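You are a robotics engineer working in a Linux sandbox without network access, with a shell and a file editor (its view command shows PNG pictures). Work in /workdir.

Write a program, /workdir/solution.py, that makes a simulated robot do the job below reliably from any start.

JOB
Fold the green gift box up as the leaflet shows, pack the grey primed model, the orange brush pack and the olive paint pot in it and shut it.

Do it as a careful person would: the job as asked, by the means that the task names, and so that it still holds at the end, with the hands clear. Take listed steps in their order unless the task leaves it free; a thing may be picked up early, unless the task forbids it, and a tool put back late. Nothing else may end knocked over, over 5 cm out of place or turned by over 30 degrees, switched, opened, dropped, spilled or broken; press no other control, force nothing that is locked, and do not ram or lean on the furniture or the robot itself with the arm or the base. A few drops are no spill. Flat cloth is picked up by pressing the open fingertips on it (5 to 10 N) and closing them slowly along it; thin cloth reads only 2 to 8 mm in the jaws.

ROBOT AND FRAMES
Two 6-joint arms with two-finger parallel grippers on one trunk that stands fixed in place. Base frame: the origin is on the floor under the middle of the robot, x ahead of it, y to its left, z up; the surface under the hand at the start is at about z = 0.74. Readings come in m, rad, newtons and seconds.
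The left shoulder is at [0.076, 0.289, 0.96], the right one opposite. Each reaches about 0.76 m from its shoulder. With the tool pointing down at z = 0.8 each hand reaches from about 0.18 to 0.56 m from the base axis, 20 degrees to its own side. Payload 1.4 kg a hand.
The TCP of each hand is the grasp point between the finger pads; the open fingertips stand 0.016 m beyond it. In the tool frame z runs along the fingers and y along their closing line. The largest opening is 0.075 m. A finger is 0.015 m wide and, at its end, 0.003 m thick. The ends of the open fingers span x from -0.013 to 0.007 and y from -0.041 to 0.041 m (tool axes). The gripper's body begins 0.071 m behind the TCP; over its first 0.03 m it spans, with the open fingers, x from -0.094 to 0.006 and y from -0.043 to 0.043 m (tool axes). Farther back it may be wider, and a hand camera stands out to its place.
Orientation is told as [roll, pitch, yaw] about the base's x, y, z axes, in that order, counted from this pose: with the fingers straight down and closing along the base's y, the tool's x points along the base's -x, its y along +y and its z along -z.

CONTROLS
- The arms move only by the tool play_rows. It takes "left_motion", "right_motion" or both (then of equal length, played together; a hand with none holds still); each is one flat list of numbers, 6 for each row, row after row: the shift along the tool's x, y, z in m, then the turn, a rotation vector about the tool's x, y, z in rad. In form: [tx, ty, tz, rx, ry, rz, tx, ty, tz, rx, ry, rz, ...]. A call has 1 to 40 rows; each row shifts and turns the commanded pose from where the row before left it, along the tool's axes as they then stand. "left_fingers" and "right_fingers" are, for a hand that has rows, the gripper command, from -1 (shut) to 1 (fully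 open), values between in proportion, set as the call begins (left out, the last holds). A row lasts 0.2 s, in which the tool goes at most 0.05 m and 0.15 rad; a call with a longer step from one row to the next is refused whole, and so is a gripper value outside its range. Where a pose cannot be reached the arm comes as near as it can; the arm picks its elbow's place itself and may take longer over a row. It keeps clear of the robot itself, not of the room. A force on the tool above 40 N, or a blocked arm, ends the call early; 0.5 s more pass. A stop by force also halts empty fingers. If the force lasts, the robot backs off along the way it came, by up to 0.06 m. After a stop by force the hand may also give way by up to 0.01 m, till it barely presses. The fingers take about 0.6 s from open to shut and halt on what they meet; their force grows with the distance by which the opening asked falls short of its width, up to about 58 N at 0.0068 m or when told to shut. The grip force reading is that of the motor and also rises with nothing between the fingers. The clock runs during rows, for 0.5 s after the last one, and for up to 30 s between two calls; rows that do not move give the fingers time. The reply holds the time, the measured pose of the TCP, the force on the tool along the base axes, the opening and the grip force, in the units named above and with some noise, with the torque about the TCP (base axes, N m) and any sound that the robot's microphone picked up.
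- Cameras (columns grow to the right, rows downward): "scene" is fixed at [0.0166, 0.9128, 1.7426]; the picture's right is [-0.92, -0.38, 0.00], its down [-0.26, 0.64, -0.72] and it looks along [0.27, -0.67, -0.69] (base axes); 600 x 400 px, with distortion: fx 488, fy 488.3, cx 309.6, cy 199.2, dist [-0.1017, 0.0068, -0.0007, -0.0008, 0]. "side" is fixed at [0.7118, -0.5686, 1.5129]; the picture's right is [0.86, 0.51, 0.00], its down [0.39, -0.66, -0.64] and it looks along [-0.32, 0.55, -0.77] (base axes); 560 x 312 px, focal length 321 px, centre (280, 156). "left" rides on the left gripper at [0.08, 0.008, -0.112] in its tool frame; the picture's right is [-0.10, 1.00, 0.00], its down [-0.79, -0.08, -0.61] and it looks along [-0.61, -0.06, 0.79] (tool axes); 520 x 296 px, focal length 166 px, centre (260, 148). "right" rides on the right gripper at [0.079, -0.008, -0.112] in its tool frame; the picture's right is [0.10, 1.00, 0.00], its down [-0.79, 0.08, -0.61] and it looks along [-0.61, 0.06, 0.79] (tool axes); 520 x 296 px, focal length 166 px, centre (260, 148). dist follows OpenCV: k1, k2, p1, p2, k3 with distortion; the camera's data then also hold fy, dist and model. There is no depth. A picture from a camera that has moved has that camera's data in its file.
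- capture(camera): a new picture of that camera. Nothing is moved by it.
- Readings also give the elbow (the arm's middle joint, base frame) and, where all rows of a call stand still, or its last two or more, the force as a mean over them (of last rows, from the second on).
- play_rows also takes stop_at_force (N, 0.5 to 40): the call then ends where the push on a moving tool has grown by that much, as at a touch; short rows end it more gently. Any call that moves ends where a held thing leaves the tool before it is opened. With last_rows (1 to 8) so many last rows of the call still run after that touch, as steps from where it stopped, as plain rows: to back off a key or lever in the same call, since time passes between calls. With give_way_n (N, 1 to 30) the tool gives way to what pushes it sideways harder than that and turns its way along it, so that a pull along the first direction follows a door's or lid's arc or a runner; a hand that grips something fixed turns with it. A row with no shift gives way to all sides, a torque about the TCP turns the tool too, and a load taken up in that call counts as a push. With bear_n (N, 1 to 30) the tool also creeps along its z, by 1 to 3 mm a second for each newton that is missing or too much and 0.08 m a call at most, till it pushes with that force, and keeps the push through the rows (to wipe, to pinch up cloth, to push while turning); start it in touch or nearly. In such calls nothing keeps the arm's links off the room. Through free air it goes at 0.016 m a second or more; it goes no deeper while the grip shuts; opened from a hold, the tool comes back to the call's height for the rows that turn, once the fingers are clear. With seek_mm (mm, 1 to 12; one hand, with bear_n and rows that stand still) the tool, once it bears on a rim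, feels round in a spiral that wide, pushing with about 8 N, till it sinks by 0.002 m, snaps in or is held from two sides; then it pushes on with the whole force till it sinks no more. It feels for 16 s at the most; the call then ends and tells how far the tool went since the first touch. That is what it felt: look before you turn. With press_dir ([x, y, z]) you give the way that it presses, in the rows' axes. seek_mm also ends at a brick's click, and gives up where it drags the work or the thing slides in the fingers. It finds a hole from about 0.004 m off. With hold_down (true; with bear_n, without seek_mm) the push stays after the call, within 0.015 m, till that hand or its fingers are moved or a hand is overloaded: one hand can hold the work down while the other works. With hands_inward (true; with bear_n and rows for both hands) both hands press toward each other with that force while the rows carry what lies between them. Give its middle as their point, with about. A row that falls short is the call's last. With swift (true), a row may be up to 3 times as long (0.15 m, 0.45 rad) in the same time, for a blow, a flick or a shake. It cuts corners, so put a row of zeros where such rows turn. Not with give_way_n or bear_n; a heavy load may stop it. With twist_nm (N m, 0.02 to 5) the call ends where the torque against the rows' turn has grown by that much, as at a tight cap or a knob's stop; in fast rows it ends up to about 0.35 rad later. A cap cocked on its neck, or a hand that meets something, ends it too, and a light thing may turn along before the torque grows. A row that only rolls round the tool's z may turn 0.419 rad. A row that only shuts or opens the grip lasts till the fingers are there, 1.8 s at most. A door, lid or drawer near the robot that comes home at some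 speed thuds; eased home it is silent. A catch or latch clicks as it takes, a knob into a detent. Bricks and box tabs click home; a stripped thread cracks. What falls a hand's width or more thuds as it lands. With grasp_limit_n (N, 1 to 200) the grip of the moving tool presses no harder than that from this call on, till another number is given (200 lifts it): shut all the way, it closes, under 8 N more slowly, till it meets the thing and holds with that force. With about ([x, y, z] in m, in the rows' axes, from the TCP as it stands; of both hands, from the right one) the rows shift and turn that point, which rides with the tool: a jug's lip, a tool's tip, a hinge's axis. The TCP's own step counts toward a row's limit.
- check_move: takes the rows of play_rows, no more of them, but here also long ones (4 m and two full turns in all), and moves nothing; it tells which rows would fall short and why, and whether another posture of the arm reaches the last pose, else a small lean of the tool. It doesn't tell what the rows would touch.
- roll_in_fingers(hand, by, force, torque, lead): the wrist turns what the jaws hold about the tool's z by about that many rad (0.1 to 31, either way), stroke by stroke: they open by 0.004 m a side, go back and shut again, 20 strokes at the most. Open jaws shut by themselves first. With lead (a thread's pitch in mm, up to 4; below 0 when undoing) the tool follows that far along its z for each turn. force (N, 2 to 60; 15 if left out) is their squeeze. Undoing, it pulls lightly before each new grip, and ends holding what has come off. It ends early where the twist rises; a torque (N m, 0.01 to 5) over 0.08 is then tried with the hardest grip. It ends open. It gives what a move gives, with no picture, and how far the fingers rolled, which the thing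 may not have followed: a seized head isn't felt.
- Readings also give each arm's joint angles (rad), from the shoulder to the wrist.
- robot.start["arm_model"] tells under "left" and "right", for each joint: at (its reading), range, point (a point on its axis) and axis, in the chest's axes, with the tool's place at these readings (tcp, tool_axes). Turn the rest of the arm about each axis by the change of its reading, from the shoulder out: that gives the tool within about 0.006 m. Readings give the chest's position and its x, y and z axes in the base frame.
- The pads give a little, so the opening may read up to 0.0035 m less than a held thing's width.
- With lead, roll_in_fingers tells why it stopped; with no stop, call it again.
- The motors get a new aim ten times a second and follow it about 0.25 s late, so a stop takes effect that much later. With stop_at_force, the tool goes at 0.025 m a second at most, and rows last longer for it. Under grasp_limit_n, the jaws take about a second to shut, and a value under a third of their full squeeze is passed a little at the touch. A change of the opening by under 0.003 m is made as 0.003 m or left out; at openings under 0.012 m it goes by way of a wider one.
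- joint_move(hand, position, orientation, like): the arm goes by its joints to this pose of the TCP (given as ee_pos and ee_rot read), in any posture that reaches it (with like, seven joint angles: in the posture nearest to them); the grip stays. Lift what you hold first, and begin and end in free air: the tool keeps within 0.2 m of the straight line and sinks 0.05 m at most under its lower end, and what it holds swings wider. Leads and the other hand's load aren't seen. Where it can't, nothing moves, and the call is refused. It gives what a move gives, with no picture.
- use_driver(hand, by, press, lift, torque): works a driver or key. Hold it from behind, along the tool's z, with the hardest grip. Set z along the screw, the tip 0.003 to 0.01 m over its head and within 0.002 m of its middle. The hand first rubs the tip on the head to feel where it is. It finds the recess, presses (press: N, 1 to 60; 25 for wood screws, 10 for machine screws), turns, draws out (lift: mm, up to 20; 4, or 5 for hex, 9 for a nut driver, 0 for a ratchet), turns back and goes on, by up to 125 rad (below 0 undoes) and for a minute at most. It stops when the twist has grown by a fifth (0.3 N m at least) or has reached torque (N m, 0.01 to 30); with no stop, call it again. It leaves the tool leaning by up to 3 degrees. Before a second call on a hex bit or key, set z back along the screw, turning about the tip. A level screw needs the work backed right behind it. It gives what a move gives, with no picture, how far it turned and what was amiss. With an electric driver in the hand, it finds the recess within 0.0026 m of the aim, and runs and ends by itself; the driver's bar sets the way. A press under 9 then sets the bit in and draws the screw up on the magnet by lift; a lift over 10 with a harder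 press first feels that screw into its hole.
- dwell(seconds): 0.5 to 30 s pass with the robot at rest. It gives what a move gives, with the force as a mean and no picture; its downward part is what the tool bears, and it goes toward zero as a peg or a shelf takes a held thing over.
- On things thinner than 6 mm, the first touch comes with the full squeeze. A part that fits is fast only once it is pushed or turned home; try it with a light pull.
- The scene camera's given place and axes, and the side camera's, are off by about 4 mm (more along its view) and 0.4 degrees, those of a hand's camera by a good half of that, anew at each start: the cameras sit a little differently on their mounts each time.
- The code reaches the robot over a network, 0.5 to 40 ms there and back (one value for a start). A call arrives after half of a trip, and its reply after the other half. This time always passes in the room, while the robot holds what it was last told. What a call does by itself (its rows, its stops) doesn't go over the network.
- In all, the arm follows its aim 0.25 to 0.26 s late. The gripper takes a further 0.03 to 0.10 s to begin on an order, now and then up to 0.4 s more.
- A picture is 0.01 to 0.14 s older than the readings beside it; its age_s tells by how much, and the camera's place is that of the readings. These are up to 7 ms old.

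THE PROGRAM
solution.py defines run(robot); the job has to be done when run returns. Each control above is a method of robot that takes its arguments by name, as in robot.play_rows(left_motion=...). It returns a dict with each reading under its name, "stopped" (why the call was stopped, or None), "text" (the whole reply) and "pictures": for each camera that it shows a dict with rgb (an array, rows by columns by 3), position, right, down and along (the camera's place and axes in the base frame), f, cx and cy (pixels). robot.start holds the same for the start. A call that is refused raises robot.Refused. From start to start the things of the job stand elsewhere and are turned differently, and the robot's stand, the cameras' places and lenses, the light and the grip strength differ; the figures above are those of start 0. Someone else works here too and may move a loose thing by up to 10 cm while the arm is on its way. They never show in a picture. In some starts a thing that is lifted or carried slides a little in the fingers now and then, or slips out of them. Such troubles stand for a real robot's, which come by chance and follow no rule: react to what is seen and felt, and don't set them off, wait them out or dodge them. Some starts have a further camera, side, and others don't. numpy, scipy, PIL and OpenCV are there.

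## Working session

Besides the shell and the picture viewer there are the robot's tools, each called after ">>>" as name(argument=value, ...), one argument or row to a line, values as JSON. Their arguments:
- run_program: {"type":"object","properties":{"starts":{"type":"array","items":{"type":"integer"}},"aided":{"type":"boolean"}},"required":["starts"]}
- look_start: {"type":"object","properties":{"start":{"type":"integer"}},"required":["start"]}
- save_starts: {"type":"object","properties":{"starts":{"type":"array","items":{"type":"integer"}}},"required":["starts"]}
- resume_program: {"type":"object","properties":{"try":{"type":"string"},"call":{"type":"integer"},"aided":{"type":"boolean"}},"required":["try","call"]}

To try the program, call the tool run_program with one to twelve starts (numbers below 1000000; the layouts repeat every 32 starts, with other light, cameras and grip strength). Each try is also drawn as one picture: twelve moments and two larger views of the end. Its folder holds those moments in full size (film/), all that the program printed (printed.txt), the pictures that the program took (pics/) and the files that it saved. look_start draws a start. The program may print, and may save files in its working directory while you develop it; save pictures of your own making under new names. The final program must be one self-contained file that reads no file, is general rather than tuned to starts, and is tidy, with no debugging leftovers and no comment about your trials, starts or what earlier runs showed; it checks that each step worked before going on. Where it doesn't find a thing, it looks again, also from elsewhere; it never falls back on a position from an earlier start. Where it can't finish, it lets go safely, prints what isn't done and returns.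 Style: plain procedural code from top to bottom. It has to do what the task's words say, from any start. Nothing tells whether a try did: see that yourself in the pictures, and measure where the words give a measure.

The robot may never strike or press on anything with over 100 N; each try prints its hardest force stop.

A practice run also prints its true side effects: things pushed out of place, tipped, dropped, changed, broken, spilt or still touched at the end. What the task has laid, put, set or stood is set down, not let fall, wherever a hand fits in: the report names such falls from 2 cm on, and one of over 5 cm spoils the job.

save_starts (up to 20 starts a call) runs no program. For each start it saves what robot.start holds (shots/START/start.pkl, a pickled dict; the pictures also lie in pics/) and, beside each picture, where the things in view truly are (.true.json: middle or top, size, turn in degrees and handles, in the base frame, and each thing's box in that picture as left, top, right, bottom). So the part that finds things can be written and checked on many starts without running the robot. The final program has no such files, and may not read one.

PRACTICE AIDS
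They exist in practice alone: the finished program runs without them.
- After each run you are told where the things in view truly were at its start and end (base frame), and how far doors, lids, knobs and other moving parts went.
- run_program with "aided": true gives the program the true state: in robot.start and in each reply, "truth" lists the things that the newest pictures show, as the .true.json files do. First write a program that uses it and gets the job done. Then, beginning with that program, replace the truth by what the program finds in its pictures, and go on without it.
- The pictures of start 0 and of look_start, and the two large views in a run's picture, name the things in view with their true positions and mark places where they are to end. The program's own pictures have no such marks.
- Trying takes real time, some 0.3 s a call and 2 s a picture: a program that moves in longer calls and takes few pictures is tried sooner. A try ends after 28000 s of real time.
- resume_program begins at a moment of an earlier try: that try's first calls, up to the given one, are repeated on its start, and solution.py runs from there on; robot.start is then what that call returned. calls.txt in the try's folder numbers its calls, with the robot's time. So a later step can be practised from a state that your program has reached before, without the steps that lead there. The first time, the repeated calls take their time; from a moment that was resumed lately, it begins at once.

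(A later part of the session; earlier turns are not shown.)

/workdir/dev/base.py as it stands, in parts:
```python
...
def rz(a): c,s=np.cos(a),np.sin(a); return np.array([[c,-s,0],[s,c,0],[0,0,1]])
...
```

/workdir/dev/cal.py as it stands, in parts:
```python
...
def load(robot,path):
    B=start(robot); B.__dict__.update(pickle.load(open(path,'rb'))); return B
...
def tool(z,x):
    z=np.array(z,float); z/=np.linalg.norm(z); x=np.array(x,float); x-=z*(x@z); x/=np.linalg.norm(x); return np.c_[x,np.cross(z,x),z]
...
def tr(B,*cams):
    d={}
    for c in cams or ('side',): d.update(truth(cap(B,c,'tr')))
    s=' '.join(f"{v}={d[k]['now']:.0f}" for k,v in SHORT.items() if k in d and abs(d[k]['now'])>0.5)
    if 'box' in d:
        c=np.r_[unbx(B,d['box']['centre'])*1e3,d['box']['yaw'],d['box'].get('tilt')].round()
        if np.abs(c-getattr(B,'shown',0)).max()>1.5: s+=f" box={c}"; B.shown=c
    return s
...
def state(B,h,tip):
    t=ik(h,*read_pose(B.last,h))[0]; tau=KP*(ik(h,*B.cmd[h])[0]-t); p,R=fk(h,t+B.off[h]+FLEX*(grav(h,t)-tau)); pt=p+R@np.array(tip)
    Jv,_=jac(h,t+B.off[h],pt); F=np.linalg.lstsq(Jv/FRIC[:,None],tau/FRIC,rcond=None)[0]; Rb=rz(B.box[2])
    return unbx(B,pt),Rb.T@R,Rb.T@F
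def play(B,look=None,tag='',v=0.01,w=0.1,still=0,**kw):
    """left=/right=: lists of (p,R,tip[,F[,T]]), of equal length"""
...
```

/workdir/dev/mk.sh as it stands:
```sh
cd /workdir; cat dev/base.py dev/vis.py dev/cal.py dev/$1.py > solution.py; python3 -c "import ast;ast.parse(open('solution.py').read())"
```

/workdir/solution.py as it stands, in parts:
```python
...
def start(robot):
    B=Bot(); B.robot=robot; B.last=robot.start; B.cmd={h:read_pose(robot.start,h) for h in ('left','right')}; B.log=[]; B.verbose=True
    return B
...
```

>>> resume_program(
  try="027_start22",
  call=75,
  aided=true,
)

```text
start 22: the program ran to its end; ended at 205 s after 34 calls; force stops 0; side effects: none; picture: runs/028_start22/film.png
truly, at the start (base frame, m): green gift box middle [0.38, 0.076, 0.741], turned 2.0 degrees; grey primed model middle [0.477, -0.145, 0.757], turned -62.0 degrees; green gift box inside top [0.38, 0.078, 0.743], turned 2.0 degrees; orange brush pack middle [0.321, -0.212, 0.75], turned 0.0 degrees; olive paint pot middle [0.309, -0.15, 0.756], turned -64.0 degrees; green gift box left side middle [0.264, 0.073, 0.741], turned to 0.0 degrees (shut 90.0, open 0.0); green gift box left back ear middle [0.261, 0.173, 0.741], turned to 0.0 degrees (shut 90.0, open 0.0); green gift box back wall middle [0.377, 0.177, 0.741], turned to -0.0 degrees (shut 90.0, open 0.0); green gift box inner wall middle [0.384, -0.081, 0.741], turned to -0.0 degrees (shut 90.0, open 0.0); green gift box wall top middle [0.383, -0.053, 0.741], turned to -0.0 degrees (shut 90.0, open 0.0); green gift box left front ear middle [0.267, -0.03, 0.741], turned to -0.0 degrees (shut 90.0, open 0.0); green gift box front wall middle [0.383, -0.025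, 0.741], turned to -0.0 degrees (shut 90.0, open 0.0); green gift box left lid wing middle [0.268, 0.273, 0.741], turned to 0.0 degrees (shut 90.0, open 0.0); green gift box lid middle [0.374, 0.273, 0.741], turned to 0.0 degrees (shut 90.0, open 0.0); green gift box right side middle [0.496, 0.079, 0.741], turned to 0.0 degrees (shut 90.0, open 0.0); green gift box right back ear middle [0.493, 0.18, 0.741], turned to 0.0 degrees (shut 90.0, open 0.0)
truly, at the end (base frame, m): green gift box middle [0.375, 0.078, 0.742], turned 5.0 degrees; grey primed model middle [0.477, -0.145, 0.757], turned -62.0 degrees; green gift box inside top [0.374, 0.079, 0.743], turned 5.0 degrees; orange brush pack middle [0.321, -0.212, 0.75], turned 0.0 degrees; olive paint pot middle [0.309, -0.15, 0.756], turned -64.0 degrees; green gift box right side middle [0.468, 0.086, 0.766], turned to 85.8 degrees (shut 90.0, open 0.0); green gift box right back ear middle [0.466, 0.186, 0.765], turned to -16.1 degrees (shut 90.0, open 0.0); green gift box back wall middle [0.366, 0.178, 0.742], turned to -0.0 degrees (shut 90.0, open 0.0); green gift box right front ear middle [0.484, -0.014, 0.765], turned to -15.7 degrees (shut 90.0, open 0.0); green gift box right lid wing middle [0.462, 0.287, 0.742], turned to 0.0 degrees (shut 90.0, open 0.0); green gift box left front ear middle [0.268, -0.035, 0.742], turned to 0.0 degrees (shut 90.0, open 0.0); green gift box inner wall middle [0.389, -0.078, 0.742], turned to 0.0 degrees (shut 90.0, open 0.0); green gift box front wall middle [0.384, -0.023, 0.742], turned to 0.0 degrees (shut 90.0, open 0.0); green gift box wall top middle [0.386, -0.051, 0.742], turned to 0.0 degrees (shut 90.0, open 0.0); green gift box lid middle [0.357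, 0.274, 0.741], turned to 0.0 degrees (shut 90.0, open 0.0); green gift box left side middle [0.259, 0.067, 0.742], turned to 0.1 degrees (shut 90.0, open 0.0)
truly, parts that move: green gift box left side turns from 90 (shut) to 0 (open) degrees: 0 at the start, 0 to 0.2 on the way, 0.1 at the end; green gift box left back ear turns from 90 (shut) to 0 (open) degrees: 0 at the start, 0 to 0.7 on the way, 0.7 at the end; green gift box back wall turns from 90 (shut) to 0 (open) degrees: -0 at the start, -0.1 to 0.7 on the way, -0 at the end; green gift box inner wall turns from 90 (shut) to 0 (open) degrees: -0 at the start, -0 to -0 on the way, 0 at the end; green gift box wall top turns from 90 (shut) to 0 (open) degrees: -0 at the start, -0 to -0 on the way, 0 at the end; green gift box left front ear turns from 90 (shut) to 0 (open) degrees: -0 at the start, -0 to -0 on the way, 0 at the end; green gift box front wall turns from 90 (shut) to 0 (open) degrees: -0 at the start, -0 to 0.1 on the way, 0 at the end; green gift box left lid wing turns from 90 (shut) to 0 (open) degrees: 0 at the start, 0 to 0 on the way, 0 at the end
 l [95 40 35] d=[-3.1 1.1 -1.1] r=[0 0 0] F=[-0.1 0.  0.5] w=2.2 g=59 o=3   
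over l [69 40 26] d=[-3.8 0.9 0.1] r=[0 1 0] F=[2.2 0.2 -6.9] w=2.2 g=59 o=32   RS=134 RF=-1 RB=-1 box=[-6. 19.  1.  5.  0.]
 l [95 40 35] d=[-2.2 0.3 -1.6] r=[0 0 0] F=[0.1 0. -1.5] w=1.9 g=60 o=5   
rest l [95 40 35] d=[-1.3 0.3 -1. ] r=[0 0 0] F=[0.1 -0.2 0.2] w=75.1 g=0 o=2   RS=76 RF=-1 RB=-1 box=[-5. 17.  2.  6.  0.]
 l [95 40 35] d=[-1.6 0.3 1.4] r=[0 1 0] F=[0.4 0. -0.5] w=1.9 g=59 o=2   
over l [69 40 26] d=[-2.6 0.5 2.5] r=[0 0 0] F=[2.5 0.2 -7.6] w=1.9 g=59 o=35   RS=135 RF=-1 RB=-1 box=[-2. 17.  1.  5.  0.]
 l [95 40 35] d=[3.8 -1.5 2.4] r=[0 -1 0] F=[-0.6 -0. -2.6] w=1.9 g=59 o=9   
rest l [95 40 35] d=[0.5 0.4 1.4] r=[0 0 0] F=[-0.1 -0.1 -0.5] w=74.8 g=0 o=1   RS=78 RF=-1 RB=-1 box=[ 1. 15.  2.  5.  0.]
 l [95 40 35] d=[-0.8 -0.1 1.1] r=[0 0 0] F=[0. -0.1 -0.5] w=1.9 g=59 o=1   
over l [69 40 26] d=[-2.3 1.1 2.4] r=[0 0 0] F=[2.3 0.1 -7.3] w=1.9 g=59 o=34   RS=135 RF=-1 RB=-1 box=[-2. 16.  1.  5.  0.]
 l [95 40 35] d=[1.3 -0.2 1.7] r=[0 0 0] F=[-0.2 -0.1 -2.5] w=1.9 g=58 o=8   
rest l [95 40 35] d=[0.3 0.7 1.3] r=[0 0 0] F=[-0.1 -0.1 -0.3] w=74.8 g=0 o=1   RS=78 RF=-1 RB=-1
 l [95 40 35] d=[-1.6 1.1 2.6] r=[0 0 0] F=[0.3 -0.1 -0.8] w=1.9 g=59 o=3   
over l [64 40 19] d=[0.7 0.8 7.9] r=[0 0 0] F=[2.4 -0.3 -6.8] w=3.2 g=59 o=39   RS=142 RF=-10 RB=-10 box=[-0. 14.  1.  5.  0.]
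 l [95 40 35] d=[5.5 -0.3 3.7] r=[0 -1 -1] F=[-0.7 -0.1 -2.8] w=1.9 g=59 o=11   
rest l [95 40 35] d=[1.3 1.2 1.6] r=[0 0 0] F=[-0.1 -0.4 -0.6] w=75.1 g=0 o=2   RS=82 RF=-4 LB=1 RB=-4 box=[ 3. 12.  2.  5.  0.]
 l [95 40 35] d=[-0.5 0.8 0.7] r=[0 0 0] F=[0. -0.1 -0.2] w=1.9 g=59 o=1   
over l [64 40 19] d=[-0.4 0.6 6. ] r=[0 0 0] F=[2.2 0. -7. ] w=3.2 g=59 o=37   RS=144 RF=-13 LB=1 RB=-13 box=[-1. 13.  1.  5.  0.]
 l [95 40 35] d=[2.4 -0.4 1.5] r=[0 -1 0] F=[-0.2 -0.1 -2.4] w=1.9 g=59 o=8   
rest l [95 40 35] d=[1.3 -0.  0.4] r=[0 0 0] F=[-0.2 -0.2 -0.1] w=74.5 g=0 o=1   RS=86 RF=-16 LB=1 RB=-16 box=[-1. 10.  2.  5.  0.]
RS=86 RF=-16 LB=1 RB=-16
```

```bash
cd /workdir; sed -n 1,25p tmp/ortho3.py | cut -c1-220; ls tmp; python3 - <<'EOF'
import json,glob
names=set()
for s in range(32):
    d={}
    for f in glob.glob(f'/workdir/shots/{s}/pics/*.true.json'):
        j=json.load(open(f)); j=j if isinstance(j,list) else j.get('things',j)
        for t in j: d[t['name']]=t; names.add(t['name'])
    g=lambda n:('%4d %4d %4d'%(d[n]['centre'][0]*1e3,d[n]['centre'][1]*1e3,d[n]['yaw']) if n in d else '      -       ')
    print('%2d'%s,g('green gift box'),'|',g('grey primed model'),'|',g('orange brush pack'),'|',g('olive paint pot'))
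print([n for n in names if 'gift' not in n])
EOF
```

```text
import sys; sys.path.insert(0,'dev')
exec(open('dev/base.py').read()); exec(open('dev/vis.py').read())
import json
def load_truth(s):
    T={}
    for c in ('scene','side','left','right'):
        try: d=json.load(open(f'shots/{s}/pics/000_{c}.true.json'))
        except: continue
        L=[v for v in d.values() if isinstance(v,list)][0] if isinstance(d,dict) else d
        for t in L: T[t['name']]=t
    return T
if __name__=='__main__':
  tiles=[]; res=0.0035
  xs=np.arange(1.0,0.0,-res); ys=np.arange(0.85,-0.55,-res); X,Y=np.meshgrid(xs,ys,indexing='ij'); P=np.stack([X,Y,0*X+0.74],-1)
  for s in range(int(sys.argv[1]),int(sys.argv[2])):
    st=pickle.load(open(f'shots/{s}/start.pkl','rb')); ims=[]
    for cam in ('side','scene'):
        c=st['pictures'][cam]; p,R=cam_pose(c); ims.append(sample(c['rgb'],project(c,(P-p)@R)))
    im=np.where((ims[0].astype(int).sum(-1)>ims[1].astype(int).sum(-1)*0.7)[...,None],ims[0],ims[1]).copy()
    px=lambda x,y:(int((0.85-y)/res),int((1.0-x)/res))
    for y in (0.3,-0.3): cv2.circle(im,px(0.06,y),int(0.43/res),(255,0,0),1); cv2.circle(im,px(0.06,y),3,(255,255,0),-1)
    b=load_truth(s)['green gift box']; cv2.putText(im,f"{s}: {b['centre'][0]:.2f} {b['centre'][1]:.2f} {b['yaw']:.0f}",(5,15),0,0.5,(255,255,0),2)
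    tiles.append(im)
  rows=[np.hstack(tiles[i:i+4]) for i in range(0,len(tiles),4)]
  cv2.imwrite('tmp/a.png',np.vstack(rows)[...,::-1])
a.png
b.png
cal.pkl
cal.py
cal2.py
cal3.py
fitcol.py
fitcol2.py
geo.py
k.py
kp.py
ortho.py
ortho2.png
ortho3.py
ortho_raw.png
probe.pkl
probe2.pkl
reach.py
s0_left.png
s0_right.png
s0_scene.png
s0_side.png
scenes0.png
scenes1.png
 0  437  139   -6 |  368 -155  150 |  527 -315  -24 |  549 -100 -145
 1  515  249   12 |  428  -80 -170 |  648 -198  149 |  510  -99 -142
 2  367  290  172 |  499 -181  -95 |  339  -95  -73 |  540 -107  118
 3  514   41   18 |  625 -250  164 |  468 -269  -89 |  540 -267  -40
 4  422  357    8 |  430   28  180 |  550  131 -157 |  358  -64  136
 5  513  112   11 |  557 -183  149 |  390 -261  174 |  437 -161  -77
 6  389  116  -35 |  589 -110   60 |  311 -156   -1 |  353 -246 -167
 7  380  164    3 |  405  -61  140 |  253  -59  142 |  504  -87  144
 8  514   98   15 |  717 -205 -115 |  448 -133    1 |  573 -126 -100
 9  431  228   12 |  388  -24 -131 |  456 -162   36 |  283   35   63
10  477   59   16 |  564 -257  101 |  364 -267   88 |  490 -167 -151
11  366  139   11 |  558 -133 -138 |  289 -173 -138 |  384 -155  176
12  500   90   19 |  566 -256  143 |  368 -233   79 |  512 -144  -30
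13  482   45   13 |  583 -215   63 |  421 -322 -113 |  347 -233   38
14  399  133   -2 |  487 -157   97 |  340 -144 -150 |  601 -147  -45
15  475   50   -3 |  676 -161    5 |  481 -255  -38 |  440 -171  -47
16  415  201    1 |  441  -44  165 |  454 -160 -162 |  298  -52  106
17  491   89  -24 |  661 -199   40 |  390 -149 -130 |  424 -235   69
18  532  242   45 |  384  -63 -175 |  406 -237  107 |  489 -144 -125
19  560  180   29 |  653  -89   10 |  493 -150 -174 |  440  -91  146
20  507  241  -23 |  726  -74  135 |  516  -89   49 |  424  -10  -42
21  387  108   37 |  607 -233   91 |  307 -242 -102 |  400 -198   37
22  380   76    2 |  477 -145  -62 |  321 -212    0 |  309 -150  -64
23  397  153   14 |  583 -209  -24 |  433 -266  172 |  479 -165 -175
24  394   52   35 |  630 -187 -103 |  397 -269 -101 |  587 -340  168
25  496  253  -20 |  587  -53   16 |  439  -76   25 |  608 -164   99
26  430  246  150 |  523 -116   60 |  353 -215  -54 |  370 -118   54
27  485  121   -3 |  608  -52  138 |  447 -169  -17 |  492  -99  -84
28  382  218  -14 |  377  -47 -141 |  545 -170   15 |  336 -154  -98
29  458   79    1 |  489 -271 -101 |  387 -167   24 |  551 -167  -37
30  408   66  -12 |  517 -165   39 |  312 -264 -126 |  305 -168   30
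31  430  302   -3 |  613  -21   62 |  427  -61  -42 |  394   35 -171
['olive paint pot', 'grey primed model', 'orange brush pack', 'blue box lid']
```

```bash
cd /workdir; cat > dev/e14.py <<'EOF'
def run(robot):
    B=load(robot,'/workdir/runs/005_start22/state.pkl'); L=('left',); mid=(-0.002,0,0.016)
    p=np.array([0,0.06,0.004]); R=tool((0,0,-1),(1,0,0)); a=0
    play(B,left=[(p+[0,0,0.04],R,mid)],left_fingers=1,v=0.04)
    for N,d,v,turn in ((5,(0,0.05,0),0.004,0),(12,(0,0.05,0),0.004,0),(12,(0,-0.05,0),0.015,0),(20,(0.04,0,0),0.005,0),(12,(-0.04,0,0),0.002,0),(12,(0,0,0),0.004,0.3),(20,(0,0,0),0.004,-0.3)):
        d=np.array(d); f=0.37*N*d/(np.linalg.norm(d)+1e-9); T=(0,0,0.37*N*0.039*np.sign(turn))
        play(B,left=[(p,R,mid,(0,0,-N))],v=0.02,still=1)
        play(B,left=[(p,R,mid,f+[0,0,-N],T),(p+d,rz(turn)@R,mid,f+[0,0,-N],T)],v=v,w=0.03,still=2,look=L,tag=f'N{N}')
        p=p+d; R=rz(turn)@R
    play(B,left=[(p,R,mid),(p+[0,0,0.04],R,mid)],v=0.02)
EOF
sh dev/mk.sh e14
```

```text
(no output)
```

>>> resume_program(
  try="005_start22",
  call=24,
  aided=true,
)

```text
start 22: the program ran to its end; ended at 34 s after 0 calls; force stops 0; side effects: none; picture: runs/029_start22/film.png
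truly, at the start (base frame, m): green gift box middle [0.38, 0.076, 0.741], turned 2.0 degrees; grey primed model middle [0.477, -0.145, 0.757], turned -62.0 degrees; green gift box inside top [0.38, 0.078, 0.743], turned 2.0 degrees; orange brush pack middle [0.321, -0.212, 0.75], turned 0.0 degrees; olive paint pot middle [0.309, -0.15, 0.756], turned -64.0 degrees; green gift box left side middle [0.264, 0.073, 0.741], turned to 0.0 degrees (shut 90.0, open 0.0); green gift box left back ear middle [0.261, 0.173, 0.741], turned to 0.0 degrees (shut 90.0, open 0.0); green gift box back wall middle [0.377, 0.177, 0.741], turned to -0.0 degrees (shut 90.0, open 0.0); green gift box inner wall middle [0.384, -0.081, 0.741], turned to -0.0 degrees (shut 90.0, open 0.0); green gift box wall top middle [0.383, -0.053, 0.741], turned to -0.0 degrees (shut 90.0, open 0.0); green gift box left front ear middle [0.267, -0.03, 0.741], turned to -0.0 degrees (shut 90.0, open 0.0); green gift box front wall middle [0.383, -0.025, 0.741], turned to -0.0 degrees (shut 90.0, open 0.0); green gift box left lid wing middle [0.268, 0.273, 0.741], turned to 0.0 degrees (shut 90.0, open 0.0); green gift box lid middle [0.374, 0.273, 0.741], turned to 0.0 degrees (shut 90.0, open 0.0); green gift box right side middle [0.496, 0.079, 0.741], turned to 0.0 degrees (shut 90.0, open 0.0); green gift box right back ear middle [0.493, 0.18, 0.741], turned to 0.0 degrees (shut 90.0, open 0.0)
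truly, at the end (base frame, m): green gift box middle [0.38, 0.076, 0.741], turned 2.0 degrees; grey primed model middle [0.477, -0.145, 0.757], turned -62.0 degrees; green gift box inside top [0.38, 0.078, 0.743], turned 2.0 degrees; orange brush pack middle [0.321, -0.212, 0.75], turned 0.0 degrees; olive paint pot middle [0.309, -0.15, 0.756], turned -64.0 degrees; green gift box left lid wing middle [0.268, 0.273, 0.741], turned to 0.0 degrees (shut 90.0, open 0.0); green gift box lid flap middle [0.371, 0.365, 0.741], turned to 0.0 degrees (shut 90.0, open 0.0); green gift box lid middle [0.374, 0.273, 0.741], turned to 0.0 degrees (shut 90.0, open 0.0); green gift box inner wall middle [0.384, -0.081, 0.741], turned to -0.0 degrees (shut 90.0, open 0.0); green gift box left back ear middle [0.261, 0.173, 0.741], turned to 0.0 degrees (shut 90.0, open 0.0); green gift box wall top middle [0.383, -0.053, 0.741], turned to -0.0 degrees (shut 90.0, open 0.0); green gift box left front ear middle [0.267, -0.03, 0.741], turned to -0.0 degrees (shut 90.0, open 0.0); green gift box back wall middle [0.377, 0.177, 0.741], turned to -0.0 degrees (shut 90.0, open 0.0); green gift box front wall middle [0.383, -0.025, 0.741], turned to -0.0 degrees (shut 90.0, open 0.0); green gift box right lid wing middle [0.48, 0.279, 0.741], turned to 0.0 degrees (shut 90.0, open 0.0); blue box lid middle [0.436, -0.545, 0.757], turned -90.0 degrees
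truly, parts that move: green gift box left side turns from 90 (shut) to 0 (open) degrees: 0 at the start, 0 to 0 on the way, 0 at the end; green gift box left back ear turns from 90 (shut) to 0 (open) degrees: 0 at the start, 0 to 0 on the way, 0 at the end; green gift box back wall turns from 90 (shut) to 0 (open) degrees: -0 at the start, -0 to -0 on the way, -0 at the end; green gift box inner wall turns from 90 (shut) to 0 (open) degrees: -0 at the start, -0 to -0 on the way, -0 at the end; green gift box wall top turns from 90 (shut) to 0 (open) degrees: -0 at the start, -0 to -0 on the way, -0 at the end; green gift box left front ear turns from 90 (shut) to 0 (open) degrees: -0 at the start, -0 to -0 on the way, -0 at the end; green gift box front wall turns from 90 (shut) to 0 (open) degrees: -0 at the start, -0 to -0 on the way, -0 at the end; green gift box left lid wing turns from 90 (shut) to 0 (open) degrees: 0 at the start, 0 to 0 on the way, 0 at the end
UNREACHABLE  left [0.    0.06  0.044] [-0.5183  0.4572  0.454   0.7222 -0.0186  2.601 ]
```

```bash
cd /workdir; cat > dev/dry.py <<'EOF'
import sys,pickle,os,io,contextlib
os.makedirs('/workdir/tmp/dry',exist_ok=True); os.chdir('/workdir/tmp/dry')
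g={}; exec(open('/workdir/solution.py').read(),g)
class Fake:
    class Refused(Exception): pass
    def __init__(s): s.start=pickle.load(open('/workdir/shots/22/start.pkl','rb')); s.r=dict(s.start); s.r['truth']=[]; s.n=0
    def play_rows(s,**k):
        s.n+=1
        for h in ('left','right'):
            if h+'_fingers' in k: s.r[h+'_gripper_width']=max(0.003,(k[h+'_fingers']+1)*0.0375) if k.get('grasp_limit_n',99)>20 else 0.068
        return dict(s.r)
    def capture(s,camera): return dict(s.r)
    def dwell(s,**k): return dict(s.r)
f=Fake(); buf=io.StringIO()
try:
    with contextlib.redirect_stdout(buf): g['run'](f)
    print('dry ok',f.n,'calls'); print('\n'.join(l for l in buf.getvalue().split('\n') if 'GAP' in l or 'pick' in l))
except SystemExit: print('\n'.join(buf.getvalue().split('\n')[-2:]),'after',f.n,'calls')
EOF
echo 'python3 dev/dry.py' >> dev/mk.sh
sed -i 's/R=tool((0,0,-1),(1,0,0))/R=tool((0,0,-1),(-1,0,0))/' dev/e14.py; sh dev/mk.sh e14
```

```text
dry ok 17 calls
```

>>> resume_program(
  try="005_start22",
  call=24,
  aided=true,
)

```text
start 22: the program ran to its end; ended at 79 s after 24 calls; force stops 0; side effects: none; picture: runs/030_start22/film.png
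truly, at the start (base frame, m): green gift box middle [0.38, 0.076, 0.741], turned 2.0 degrees; grey primed model middle [0.477, -0.145, 0.757], turned -62.0 degrees; green gift box inside top [0.38, 0.078, 0.743], turned 2.0 degrees; orange brush pack middle [0.321, -0.212, 0.75], turned 0.0 degrees; olive paint pot middle [0.309, -0.15, 0.756], turned -64.0 degrees; green gift box left side middle [0.264, 0.073, 0.741], turned to 0.0 degrees (shut 90.0, open 0.0); green gift box left back ear middle [0.261, 0.173, 0.741], turned to 0.0 degrees (shut 90.0, open 0.0); green gift box back wall middle [0.377, 0.177, 0.741], turned to -0.0 degrees (shut 90.0, open 0.0); green gift box inner wall middle [0.384, -0.081, 0.741], turned to -0.0 degrees (shut 90.0, open 0.0); green gift box wall top middle [0.383, -0.053, 0.741], turned to -0.0 degrees (shut 90.0, open 0.0); green gift box left front ear middle [0.267, -0.03, 0.741], turned to -0.0 degrees (shut 90.0, open 0.0); green gift box front wall middle [0.383, -0.025, 0.741], turned to -0.0 degrees (shut 90.0, open 0.0); green gift box left lid wing middle [0.268, 0.273, 0.741], turned to 0.0 degrees (shut 90.0, open 0.0); green gift box lid middle [0.374, 0.273, 0.741], turned to 0.0 degrees (shut 90.0, open 0.0); green gift box right side middle [0.496, 0.079, 0.741], turned to 0.0 degrees (shut 90.0, open 0.0); green gift box right back ear middle [0.493, 0.18, 0.741], turned to 0.0 degrees (shut 90.0, open 0.0)
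truly, at the end (base frame, m): green gift box middle [0.378, 0.119, 0.742], turned 3.0 degrees; grey primed model middle [0.477, -0.145, 0.757], turned -62.0 degrees; green gift box inside top [0.378, 0.12, 0.743], turned 3.0 degrees; orange brush pack middle [0.321, -0.212, 0.75], turned 0.0 degrees; olive paint pot middle [0.309, -0.15, 0.756], turned -64.0 degrees; green gift box back wall middle [0.373, 0.22, 0.742], turned to -0.0 degrees (shut 90.0, open 0.0); green gift box left back ear middle [0.257, 0.214, 0.742], turned to 0.0 degrees (shut 90.0, open 0.0); green gift box right back ear middle [0.489, 0.225, 0.742], turned to 0.0 degrees (shut 90.0, open 0.0); green gift box lid middle [0.368, 0.316, 0.741], turned to 0.0 degrees (shut 90.0, open 0.0); green gift box left side middle [0.262, 0.113, 0.742], turned to 0.0 degrees (shut 90.0, open 0.0); green gift box right side middle [0.494, 0.125, 0.742], turned to 0.0 degrees (shut 90.0, open 0.0); green gift box front wall middle [0.383, 0.018, 0.742], turned to 0.0 degrees (shut 90.0, open 0.0); green gift box left lid wing middle [0.263, 0.314, 0.742], turned to 0.0 degrees (shut 90.0, open 0.0); green gift box right lid wing middle [0.474, 0.324, 0.742], turned to 0.0 degrees (shut 90.0, open 0.0); green gift box wall top middle [0.384, -0.01, 0.742], turned to 0.0 degrees (shut 90.0, open 0.0); green gift box left front ear middle [0.267, 0.011, 0.742], turned to 0.0 degrees (shut 90.0, open 0.0)
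truly, parts that move: green gift box left side turns from 90 (shut) to 0 (open) degrees: 0 at the start, 0 to 0 on the way, 0 at the end; green gift box left back ear turns from 90 (shut) to 0 (open) degrees: 0 at the start, 0 to 0 on the way, 0 at the end; green gift box back wall turns from 90 (shut) to 0 (open) degrees: -0 at the start, -0 to -0 on the way, -0 at the end; green gift box inner wall turns from 90 (shut) to 0 (open) degrees: -0 at the start, -0 to -0 on the way, -0 at the end; green gift box wall top turns from 90 (shut) to 0 (open) degrees: -0 at the start, -0 to -0 on the way, 0 at the end; green gift box left front ear turns from 90 (shut) to 0 (open) degrees: -0 at the start, -0 to -0 on the way, 0 at the end; green gift box front wall turns from 90 (shut) to 0 (open) degrees: -0 at the start, -0 to -0 on the way, 0 at the end; green gift box left lid wing turns from 90 (shut) to 0 (open) degrees: 0 at the start, 0 to 0 on the way, 0 at the end
 l [0 60 44] d=[-1.1 0.9 2.1] r=[0 0 0] F=[-0.1 -0.1 -0.8] w=75.1 g=0 o=2   
 l [0 60 4] d=[-2.  1.6 -1.5] r=[0 0 0] F=[-0.1 -0.1 -4.1] w=75.1 g=0 o=9   
N5 l [0 110  4] d=[1.3 -1.1 -2.3] r=[0 0 0] F=[0.1 1.8 -4. ] w=75.1 g=0 o=15    box=[-3. 42.  1.  2.  0.]
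 l [0 110  4] d=[1.3 -1.3 -1.6] r=[0 0 0] F=[0.  0.1 -11.2] w=74.8 g=0 o=22   
N12 l [0 160  4] d=[2.7 -1.3 -1.9] r=[0 -1 0] F=[-0.1  4.5 -10.8] w=75.1 g=1 o=33    box=[-2. 86.  1.  3.  0.]
 l [0 160  4] d=[1.9 -1.8 -1.7] r=[0 -1 0] F=[-0.3  0.2 -10.7] w=75.1 g=0 o=20   
N12 l [0 110  4] d=[0.6 0.3 -1.8] r=[0 -1 0] F=[-0.3 -4.3 -10.8] w=75.1 g=0 o=25    box=[-3. 54.  1.  3.  0.]
 l [0 110  4] d=[1.6 0.9 -0.7] r=[0 -1 0] F=[-0.2 -0.1 -19.5] w=74.8 g=0 o=38   
N20 l [40 110  4] d=[-4.7 0.3 -1.4] r=[0 1 -1] F=[7.4  0. -19.5] w=74.8 g=0 o=63    box=[30. 53.  1.  2.  0.]
 l [40 110  4] d=[-0.9 -0.1 -2.1] r=[0 0 -1] F=[-0.  0. -11.1] w=74.8 g=0 o=26   
N12 l [0 110  4] d=[-0.7 2.5 -1.2] r=[0 0 0] F=[-4.3 -0. -11.7] w=74.8 g=0 o=46    box=[-5. 55.  1.  3.  0.]
 l [0 110  4] d=[-1.3 2.6 -1.5] r=[0 0 0] F=[0.  -0. -11.4] w=74.8 g=0 o=21   
N12 l [0 110  4] d=[-12.3  1.2 -1.5] r=[0 3 0] F=[0.8  0.3 -11.7] w=74.8 g=0 o=22   
 l [0 110  4] d=[-12.7 -0.  -0.9] r=[0 3 0] F=[0.5  0.5 -19.8] w=74.8 g=0 o=37   
N20 l [0 110  4] d=[-6.9 2.5 -0.9] r=[0 2 1] F=[0.3  0.6 -19.7] w=75.1 g=0 o=36   
 l [0 110 44] d=[-1.5 1.5 0.1] r=[0 1 1] F=[0.4 0.2 -0.4] w=75.1 g=0 o=2
```

```bash
cd /workdir; cat > dev/arm.py <<'EOF'
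import time, pickle, os
from types import SimpleNamespace
import cv2
import numpy as np
from scipy.optimize import least_squares
from scipy.spatial.transform import Rotation
np.set_printoptions(precision=3, suppress=True, linewidth=200)

TABLE = 0.74
UP = np.array([0.0, 0.0, 1.0])
SIDE = {'left': 1.0, 'right': -1.0}
OTHER = {'left': 'right', 'right': 'left'}
LOW = np.array([-2.5, -1.536, -1.536, -1.536, -1.536, -2.059])
HIGH = np.array([2.5, 2.059, 1.483, 1.536, 1.536, 2.059])
STIFFNESS = np.array([80.0, 80, 80, 10, 10, 10])
FRICTION = np.array([0.6, 0.8, 0.8, 0.08, 0.08, 0.08])
FLEX = np.array([0, 0.0008, 0.0012, 0.010, 0.008, 0])
LINK_WEIGHTS = np.array([1.47, 0.98, 0.47, 0.4, 0.5]) * 9.81
WRIST_TO_TCP = np.array([0.1663, 0, -0.044])
WRIST_TO_TOOL = np.array([[0, 0, 1.0], [0, 1, 0], [-1, 0, 0]])
HAND_BALLS = np.array([(2, 0, 12, 8, 1), (4, 6, -14, 9, 1), (6, 20, -58, 9, 1), (-35, 12, -25, 12, 1), (-78, 22, -56, 11, 1),
                       (-19, 40, -88, 10, 2), (-80, 31, -85, 14, 2), (-44, 0, -115, 28, 0), (-43, 0, -156, 33, 0),
                       (8, 0, -133, 10, 0), (42, 0, -124, 10, 0), (90, 0, -123, 15, 0)])


class GiveUp(Exception):
    pass


def turn(axis, angle):
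    angle = np.asarray(angle, float)
    M = np.zeros(angle.shape + (3, 3))
    i, j = (axis + 1) % 3, (axis + 2) % 3
    M[..., axis, axis] = 1
    M[..., i, i] = M[..., j, j] = np.cos(angle)
    M[..., j, i] = np.sin(angle)
    M[..., i, j] = -np.sin(angle)
    return M


def apply(M, v):
    return (M @ np.asarray(v, float)[..., None])[..., 0]


def inverse(M):
    return np.swapaxes(M, -1, -2)


def length(v):
    return np.linalg.norm(v, axis=-1)


def wrap(angle):
    return (angle + np.pi) % (2 * np.pi) - np.pi


def shoulder(hand):
    return np.array([0.06, 0.3 * SIDE[hand], 0.96])


def chain(hand, q):
    """TCP position and axes, and each joint's place and frame, for any array of joint angles."""
    R1 = turn(2, q[..., 0])
    R2 = R1 @ turn(1, q[..., 1])
    R3 = R2 @ turn(1, q[..., 2])
    R4 = R3 @ turn(1, q[..., 3])
    R5 = R4 @ turn(2, q[..., 4])
    R6 = R5 @ turn(0, q[..., 5])
    p2 = shoulder(hand) + R1 @ [0.02, 0, 0]
    p3 = p2 + R2 @ [0, 0, 0.264]
    p4 = p3 + R3 @ [0.245, 0, 0.06]
    p5 = p4 + R4 @ [0.074, 0, 0]
    places = np.stack([shoulder(hand) + 0 * p2, p2, p3, p4, p5, p5], -2)
    axes = np.stack([R1[..., 2], R1[..., 1], R1[..., 1], R1[..., 1], R4[..., 2], R6[..., 0]], -2)
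    return p5 + R6 @ WRIST_TO_TCP, R6 @ WRIST_TO_TOOL, places, axes, (R3, R4, R5)


def forward(hand, q):
    return chain(hand, q)[:2]


def backward(hand, p, R):
    """Joint angles for a pose of the TCP."""
    R6 = R @ WRIST_TO_TOOL.T
    w = p - R6 @ WRIST_TO_TCP - shoulder(hand)
    q1 = np.arctan2(w[..., 1], w[..., 0])
    M = turn(2, -q1) @ R6
    q5 = np.arcsin(np.clip(M[..., 1, 0], -1, 1))
    pitch = np.arctan2(-M[..., 2, 0], M[..., 0, 0])
    N = inverse(turn(1, pitch) @ turn(2, q5)) @ M
    x = np.hypot(w[..., 0], w[..., 1]) - 0.02 - 0.074 * np.cos(pitch)
    z = w[..., 2] + 0.074 * np.sin(pitch)
    upper, fore = 0.264, np.hypot(0.245, 0.06)
    bend = np.arccos(np.clip((x * x + z * z - upper ** 2 - fore ** 2) / (2 * upper * fore), -1, 1))
    q2 = np.arctan2(x, z) - np.arctan2(fore * np.sin(bend), upper + fore * np.cos(bend))
    q3 = bend - np.arctan2(0.245, 0.06)
    return np.stack([q1, q2, q3, pitch - q2 - q3, q5, np.arctan2(N[..., 2, 1], N[..., 1, 1])], -1)


def joint_room(q):
    """Distance (rad) to the nearest joint limit or to the stretched elbow."""
    return np.minimum(np.minimum(q - LOW, HIGH - q).min(-1), 0.5 * (q[..., 2] + 1.1))


def sag(hand, q):
    """Angles by which the joints give under the arm's own weight, unseen by the motors."""
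    _, R, P, A, _ = chain(hand, q)
    centres = np.concatenate([(P[..., 1:4, :] + P[..., 2:5, :]) / 2,
                              P[..., 4:5, :] + R[..., None, :, 2] * np.array([[0.02], [0.085]])], -2)
    carried = np.triu(np.ones((6, 5)), -1) * LINK_WEIGHTS
    lever = carried @ centres - carried.sum(1)[:, None] * P
    return FLEX * (lever[..., 0] * A[..., 1] - lever[..., 1] * A[..., 0])


def jacobian(hand, q, point):
    _, _, P, A, _ = chain(hand, q)
    return np.cross(A, point[..., None, :] - P)


def balls(hand, q, opening=0.075):
    """The hand and the forearm as spheres: rows of x, y, z, radius."""
    p, R, P, _, (R3, R4, R5) = chain(hand, q)
    parts = [(p, R, np.array([x, s * (y + 500 * opening * (kind == 1)), z]) / 1000, r / 1000)
             for x, y, z, r, kind in HAND_BALLS for s in ((1, -1) if kind else (1,))]
    parts += [(P[..., 4, :], R5, (0, 0, -0.005), 0.03), (P[..., 4, :], R5, (0, 0, 0.068), 0.036), (P[..., 3, :], R4, (0.015, 0, 0.005), 0.05)]
    parts += [(P[..., 2, :], R3, (x, 0, z), r) for x, z, r in ((0.22, 0.06, 0.044), (0.16, 0.057, 0.038), (0.1, 0.05, 0.04), (0.04, 0.05, 0.06))]
    return np.stack([np.concatenate([o + M @ v, np.full(o.shape[:-1] + (1,), r)], -1) for o, M, v, r in parts], -2)


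def gap(a, b):
    """Least distance from each set of spheres in a to all spheres in b."""
    b = b.reshape(-1, 4)
    square = (a[..., :3] ** 2).sum(-1)[..., None] + (b[:, :3] ** 2).sum(-1) - 2 * a[..., :3] @ b[:, :3].T
    return (np.sqrt(np.maximum(square, 0)) - a[..., 3:] - b[:, 3]).min((-1, -2))


def body_gap(hand, a):
    d = np.maximum([-0.3, -0.433, 0.797] - a[..., :3], a[..., :3] - [0.163, 0.433, 0.87])
    plate = length(np.maximum(d, 0)) + np.minimum(d.max(-1), 0) - a[..., 3]
    return np.minimum(plate.min(-1), gap(a[..., :-3, :], np.array([0.07, 0.3 * SIDE[hand], 0.93, 0.07])))


def read_pose(reply, hand):
    roll, pitch, yaw = reply[hand + '_ee_rot']
    return np.array(reply[hand + '_ee_pos']), turn(2, yaw) @ turn(1, pitch) @ turn(0, roll) @ np.diag([-1.0, 1, -1])


def read_joints(S, hand):
    return backward(hand, *read_pose(S.reply, hand))


def aim(S, hand, point, R, tip, force):
    """Joint angles that put the tool's point tip at point, and the command that makes it push with force there."""
    q = backward(hand, point - apply(R, tip), R)
    torque = apply(jacobian(hand, q, point), force)
    rest = q - S.offset[hand] - sag(hand, q) + FLEX * torque
    return rest, rest + torque / STIFFNESS


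def true_pose(S, hand):
    q = read_joints(S, hand)
    return forward(hand, q + S.offset[hand] + sag(hand, q) - FLEX * STIFFNESS * (S.command[hand] - q))


def felt(S, hand, tip):
    """Where the tool's point tip is, and the force it pushes with, from how far the joints lag."""
    p, R = true_pose(S, hand)
    q = read_joints(S, hand)
    J = jacobian(hand, q + S.offset[hand], p + R @ tip)
    return p + R @ tip, np.linalg.lstsq(J / FRICTION[:, None], STIFFNESS * (S.command[hand] - q) / FRICTION, rcond=None)[0]


def play(S, goals, speed=0.04, still=0, opening=None, **options):
    """Leads the commands of one or both arms through lists of joint angles; False if the robot stopped short."""
    rows = {hand: [] for hand in goals}
    for k in range(max(len(g) for g in goals.values())):
        ways = {hand: np.linspace(S.command[hand], g[min(k, len(g) - 1)], 9) for hand, g in goals.items()}
        count = 1
        for hand, way in ways.items():
            p, R = forward(hand, way)
            count = max(count, 8 * length(np.diff(p, axis=0)).max() / speed,
                        8 * Rotation.from_matrix(inverse(R[:-1]) @ R[1:]).magnitude().max() / 0.14)
        for hand, way in ways.items():
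            p, R = forward(hand, np.linspace(way[0], way[-1], int(np.ceil(count)) + 1))
            rows[hand] += np.c_[apply(inverse(R[:-1]), np.diff(p, axis=0)), Rotation.from_matrix(inverse(R[:-1]) @ R[1:]).as_rotvec()].tolist()
            S.command[hand] = way[-1]
    for hand in goals:
        rows[hand] += [[0.0] * 6] * still
        if opening is not None:
            options[hand + '_fingers'] = float(np.clip(opening / 0.0375 - 1, -1, 1))
    for k in range(0, len(rows[hand]), 40):
        S.reply = S.robot.play_rows(**{h + '_motion': sum(r[k:k + 40], []) for h, r in rows.items()}, **options)
        if S.reply['stopped'] or any('out of reach' in key for key in S.reply):
            print('STOP', S.reply['stopped'], {k: v for k, v in S.reply.items() if 'reach' in k})
            raise GiveUp('the arm stopped short')
    return True


def strokes(origin, outward, steps, flip, lean):
    """Turns steps beside a line on the table into tool poses.

    A step is (out, along, up) in mm from the origin, the tool's tilt toward outward in degrees, the place of the
    working point between the fingertips in mm outward, and the push (out, along, up) in N. All else may be arrays."""
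    steps = np.array([tuple(s) + (0,) * (8 - len(s)) for s in steps], float)
    axes = turn(2, outward)[..., None, :, :]
    flip, lean = np.asarray(flip, float)[..., None], np.asarray(lean, float)[..., None]
    R = axes @ turn(1, -np.radians(steps[:, 3])) @ turn(0, lean) @ turn(2, -flip * np.pi / 2) @ np.diag([-1.0, 1, -1])
    tip = np.array([-0.002, 0, 0.016]) + (flip * steps[:, 4] / 1000)[..., None] * [0, 1, 0]
    return np.asarray(origin)[..., None, :] + apply(axes, steps[:, :3] / 1000), R, tip, apply(axes, steps[:, 5:])


def rate(S, hand, poses, opening=0.075, avoid=None):
    """How well the arm can do each row of poses: 1 is with ease, below 0 is not at all."""
    rest, command = aim(S, hand, *poses)
    both = np.concatenate([rest, command], -2)
    lag = length(forward(hand, rest)[0] - forward(hand, command)[0]).max(-1)
    score = np.minimum(joint_room(both).min(-1) / 0.15, (0.115 - lag) / 0.025)
    good = score > -0.5
    spheres = balls(hand, both[good], opening)
    room = body_gap(hand, spheres).min(-1)
    if avoid is not None:
        room = np.minimum(room, [gap(s, avoid).min() for s in spheres])
    score[good] = np.minimum(score[good], (room - 0.005) / 0.025)
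    return np.minimum(score, 1)


def grid(*lists):
    return [g.ravel() for g in np.meshgrid(*lists, indexing='ij')]


def on_box(S, x, y, z=0.0):
    return np.array([S.box[0], S.box[1], TABLE]) + turn(2, S.box[2]) @ [x, y, z]


def choose(S, hands, origin, outward, steps, shifts=(0,), leans=(0,), opening=0.075, avoid=None):
    """The hand, the shift along the line, the camera's side and the lean that do these steps best."""
    shift, flip, lean = grid(np.array(shifts) / 1000, (1, -1), np.radians(leans))
    origins = origin + shift[:, None] * turn(2, outward)[:, 1]
    ways = []
    for hand in hands:
        score = rate(S, hand, strokes(origins, outward, steps, flip, lean), opening, avoid)
        merit = score - 0.8 * np.abs(lean) - 2 * np.abs(shift)
        k = merit.argmax()
        ways.append(SimpleNamespace(hand=hand, origin=origins[k], outward=outward, flip=flip[k], lean=lean[k], shift=shift[k], score=score[k], merit=merit[k]))
    return max(ways, key=lambda way: way.merit)


def joints_for(S, way, steps):
    return aim(S, way.hand, *strokes(way.origin, way.outward, steps, way.flip, way.lean))


def swept(S, way, steps, opening=0.075):
    return balls(way.hand, np.concatenate(joints_for(S, way, steps)), opening)


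def do(S, way, steps, speed=0.02, **options):
    """Plays the steps; gives the working point (mm) and the push (N) at the end, in the steps' own axes."""
    play(S, {way.hand: joints_for(S, way, steps)[1]}, speed, **options)
    point, force = felt(S, way.hand, strokes(way.origin, way.outward, steps[-1:], way.flip, way.lean)[2][0])
    axes = turn(2, way.outward)
    return (point - way.origin) @ axes * 1000, force @ axes
EOF
cat > dev/dbg.py <<'EOF'
def truth(r):
    return {t['name'].replace('green gift box','').strip() or 'box':t for t in r.get('truth',[])}
SHORT={'left side':'LS','right side':'RS','left front ear':'LF','right front ear':'RF','left back ear':'LB','right back ear':'RB','front wall':'FW','wall top':'WT','inner wall':'IW','back wall':'BW','lid':'LID','left lid wing':'LW','right lid wing':'RW','lid flap':'FL'}
def tr(S,*cams,sync=False):
    d={}
    for c in cams: d.update(truth(S.robot.capture(camera=c)))
    s=''; old=S.__dict__.setdefault('seen',{})
    for k,v in SHORT.items():
        if k in d and abs(d[k]['now']-old.get(k,0))>1.5: s+=f" {v}={d[k]['now']:.0f}"; old[k]=d[k]['now']
    if 'box' in d:
        b=np.r_[d['box']['centre'][:2],np.radians(d['box']['yaw'])]+S.gauge; c=np.r_[(b-S.box)[:2]*1e3,np.degrees(b-S.box)[2],(d['box']['centre'][2]-0.7415)*1e3]
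        if np.abs(c-getattr(S,'shown',0)).max()>2: s+=f" box={c.round().astype(int)}"; S.shown=c
        if sync: S.box=b; S.shown=0
    return s
def dump(S,name='state.pkl'):
    pickle.dump({k:v for k,v in S.__dict__.items() if k not in('robot','reply')},open(name,'wb'))
def load(robot,path):
    S=SimpleNamespace(robot=robot,reply=robot.start); S.__dict__.update(pickle.load(open(path,'rb'))); return S
def load_old(robot,path):
    B=pickle.load(open(path,'rb')); B0=pickle.load(open('/workdir/runs/005_start22/state.pkl','rb'))
    return SimpleNamespace(robot=robot,reply=robot.start,offset=B['off'],mount=B['mount'],box=B['box'],command={h:backward(h,*B['cmd'][h]) for h in SIDE},gauge=B0['box']-[0.38,0.076,np.radians(2)])
def D(S,way,steps,look=True,tag='',cams=None,**k):
    p,F=do(S,way,steps,**k); h=way.hand
    ex={k:str(v)[:60] for k,v in S.reply.items() if 'sound' in k or 'hear' in k}
    print(f"{tag} {h[0]} {np.round(steps[-1][:4]).astype(int)} d={(p-steps[-1][:3]).round().astype(int)} F={F.round().astype(int)} w={S.reply[h+'_gripper_width']*1e3:.0f}".replace('  ',' ').replace('  ',' ').replace('[ ','['),ex or '',tr(S,*(cams or (h,))) if look else '')
    return p,F
def show(way,tag=''):
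    print('pick',tag,way.hand,f"shift={way.shift*1e3:.0f} flip={way.flip} lean={np.degrees(way.lean):.0f} score={way.score:.2f}"); return way
EOF
cat > tmp/study.py <<'EOF'
exec(open('dev/arm.py').read())
S=SimpleNamespace(offset={h:np.zeros(6) for h in SIDE})
arc=lambda th,r:(r*np.cos(np.radians(th)),0,3+r*np.sin(np.radians(th)))
PINCH=[(-20,0,50,-2.5,-38),(-20,0,4.5,-2.5,-38,0,0,-18),(-20,0,4.5,19,-33,0,0,-18)]
STROKE=[(62,0,40,-4,37.5),(49,0,3,-4,37.5,-8,0,0),(25,0,35,-4,37.5,-7,0,1),(2,0,34,-4,37.5,-6,0,0)]
OVER=[arc(85,30)+(-5,),arc(110,30)+(20,0,0,0,-6),arc(133,30)+(43,0,0,0,-6)]
def EAR(s): return [(8,-32*s,80,0,-28),(8,-32*s,22,0,-28),(-23,-23*s,22,0,-28),(-30,20*s,22,0,-28),(-30,25*s,80,0,-28)]
IW=[(45,0,90,0,-30),(-30,0,60,0,-30,-5,0,-4),(-30,0,12,0,-30,0,0,-10)]
def ops():
    y=S.box[2]; o={}; sh=(-50,-25,0,25,50); HB=('left','right')
    for n,s in (('near',-1),('far',1)):
        org=on_box(S,0.092*s,0); u=y+(s<0)*np.pi
        o[n+'P']=choose(S,HB,org,u,PINCH,sh,(-15,0,15))
        o[n+'S']=choose(S,HB,org,u,STROKE,sh,(-25,-12,0,12,25))
        o[n+'O']=choose(S,HB,org,u,OVER,sh,(-35,-25,-12,0,12,25,35))
        o[n+'F']=choose(S,HB,on_box(S,0.092*s,-0.0732),u,EAR(s),(0,),(-25,-12,0,12,25))
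        o[n+'B']=choose(S,HB,on_box(S,0.092*s,0.0732),u,EAR(-s),(0,),(-25,-12,0,12,25))
        org=on_box(S,0.078*s,0.21)
        o[n+'WP']=choose(S,HB,org,u,PINCH,(-20,0,20),(-15,0,15))
    o['IWP']=choose(S,HB,on_box(S,0,-0.13),y-np.pi/2,PINCH,sh,(-15,0,15))
    o['IW']=choose(S,HB,on_box(S,0,-0.0766),y-np.pi/2,IW,(-20,0,20),(-25,-12,0,12,25))
    o['FLP']=choose(S,HB,on_box(S,0,0.26),y+np.pi/2,PINCH,sh,(-15,0,15))
    return o
first=1
for yaw in (-30,0,30):
  for x in (0.34,0.38,0.42):
    for y in (0.0,0.1,0.2):
        S.box=np.array([x,y,np.radians(yaw)]); o=ops()
        if first: print(' '*14,' '.join('%6s'%k for k in o)); first=0
        print('%4d %.2f %.2f'%(yaw,x,y),' '.join('%s%5.1f'%(w.hand[0],w.score) if w.score<1 else w.hand[0]+'   ok' for w in o.values()))
EOF
time python3 tmp/study.py
```

```text
                nearP  nearS  nearO  nearF  nearB nearWP   farP   farS   farO   farF   farB  farWP    IWP     IW    FLP
 -30 0.34 0.00 r   ok l   ok r   ok l -0.8 l   ok l   ok r   ok r   ok r   ok r   ok r   ok l  0.9 r   ok r   ok l   ok
 -30 0.34 0.10 l   ok l   ok r   ok l -0.6 l   ok l   ok l   ok l   ok l   ok l   ok l   ok l   ok l   ok l   ok l   ok
 -30 0.34 0.20 l   ok l   ok l  1.0 r -0.5 l   ok l   ok l   ok l   ok l   ok l   ok l   ok l   ok l   ok l   ok l   ok
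 -30 0.38 0.00 r   ok l   ok r   ok l  0.1 l   ok l   ok r   ok r   ok r   ok r   ok r -0.0 l -0.8 r   ok r   ok l   ok
 -30 0.38 0.10 l   ok l   ok r   ok l  0.1 l   ok l   ok l   ok l  1.0 l   ok l   ok l   ok l  0.6 l   ok l   ok l   ok
 -30 0.38 0.20 l   ok l   ok l  0.9 l  0.1 l   ok l   ok l   ok l   ok l   ok l   ok l   ok l  0.8 l   ok l   ok l   ok
 -30 0.42 0.00 l   ok l   ok r   ok r   ok l   ok l   ok r   ok r   ok r  1.0 r   ok l -0.8 l -0.8 r   ok r   ok l   ok
 -30 0.42 0.10 l   ok l   ok r   ok l   ok l   ok l   ok r  0.8 r   ok r   ok r   ok l -0.8 l -0.0 l   ok l   ok l   ok
 -30 0.42 0.20 l   ok l   ok l   ok l   ok l   ok l   ok l   ok l   ok l   ok l   ok l   ok l -0.3 l   ok l   ok l  1.0
   0 0.34 0.00 l -0.5 l -0.8 l  0.1 r -1.0 l -1.0 l -0.3 l  1.0 l   ok l   ok r   ok l   ok l   ok r   ok r   ok l   ok
   0 0.34 0.10 r -0.5 l -0.8 l  0.1 r -1.0 r -0.8 l -0.4 l   ok l   ok l   ok l   ok l   ok l   ok l   ok l   ok l   ok
   0 0.34 0.20 l -0.4 l -0.7 l  0.1 r -0.8 r -0.8 l  0.4 l   ok l   ok l   ok l   ok l   ok l   ok l   ok l   ok l   ok
   0 0.38 0.00 l  1.0 l  0.8 l   ok r  0.6 l  0.6 l   ok l  0.8 l   ok l   ok r  0.9 l  0.9 l   ok r   ok r   ok l   ok
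   0 0.38 0.10 r  0.8 l  0.9 l  1.0 r  0.6 l  0.6 l  0.8 l   ok l   ok l   ok l   ok l   ok l   ok l   ok r   ok l   ok
   0 0.38 0.20 r  0.8 l  0.9 l   ok l  0.6 l  0.6 l   ok l   ok l   ok l   ok l  0.9 l   ok l   ok l   ok l   ok l   ok
   0 0.42 0.00 l   ok l   ok l   ok l   ok l   ok l   ok l  0.1 l   ok l   ok r   ok l   ok l   ok r   ok r   ok l   ok
   0 0.42 0.10 l   ok l   ok l   ok l   ok l   ok l   ok l  0.7 l  1.0 l   ok l  0.5 l   ok l   ok r   ok r   ok l   ok
   0 0.42 0.20 l   ok l   ok l   ok l   ok l   ok l   ok l   ok l   ok l   ok l   ok l   ok l   ok l   ok l   ok l   ok
  30 0.34 0.00 l   ok l   ok l   ok r   ok r -0.8 r -0.8 l   ok l   ok l   ok l   ok l   ok l   ok r   ok r   ok l  0.7
  30 0.34 0.10 l  1.0 l   ok l   ok l   ok r -0.8 r -0.9 l   ok l   ok l   ok l   ok l   ok l   ok l   ok l   ok l  0.9
  30 0.34 0.20 l   ok l   ok l   ok l   ok r -0.8 l -0.5 l   ok l   ok l   ok l   ok l   ok l   ok l   ok l   ok l   ok
  30 0.38 0.00 l   ok l   ok l   ok r   ok r  0.1 r -0.8 l   ok l   ok l   ok l -0.0 l   ok l   ok r   ok r   ok l   ok
  30 0.38 0.10 l   ok l   ok l   ok l   ok l  0.1 r -0.8 l   ok l   ok l   ok l   ok l   ok l   ok r   ok l   ok l   ok
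  30 0.38 0.20 l   ok l   ok l   ok l   ok l  0.1 l -0.8 l   ok l   ok l   ok l   ok l   ok l   ok l   ok l   ok l   ok
  30 0.42 0.00 l   ok l   ok l   ok r   ok l   ok l  0.8 l   ok l   ok l  1.0 r -0.8 l   ok l   ok r   ok r   ok l   ok
  30 0.42 0.10 l   ok l   ok l   ok r   ok l   ok l  0.8 l   ok l   ok l  1.0 l  0.5 l   ok l   ok r   ok r   ok l   ok
  30 0.42 0.20 l   ok l   ok l  1.0 l   ok l   ok l  0.6 l   ok l   ok l   ok l   ok l   ok l   ok l   ok l   ok l   ok
real	0m3.210s
user	0m3.294s
sys	0m0.084s
```

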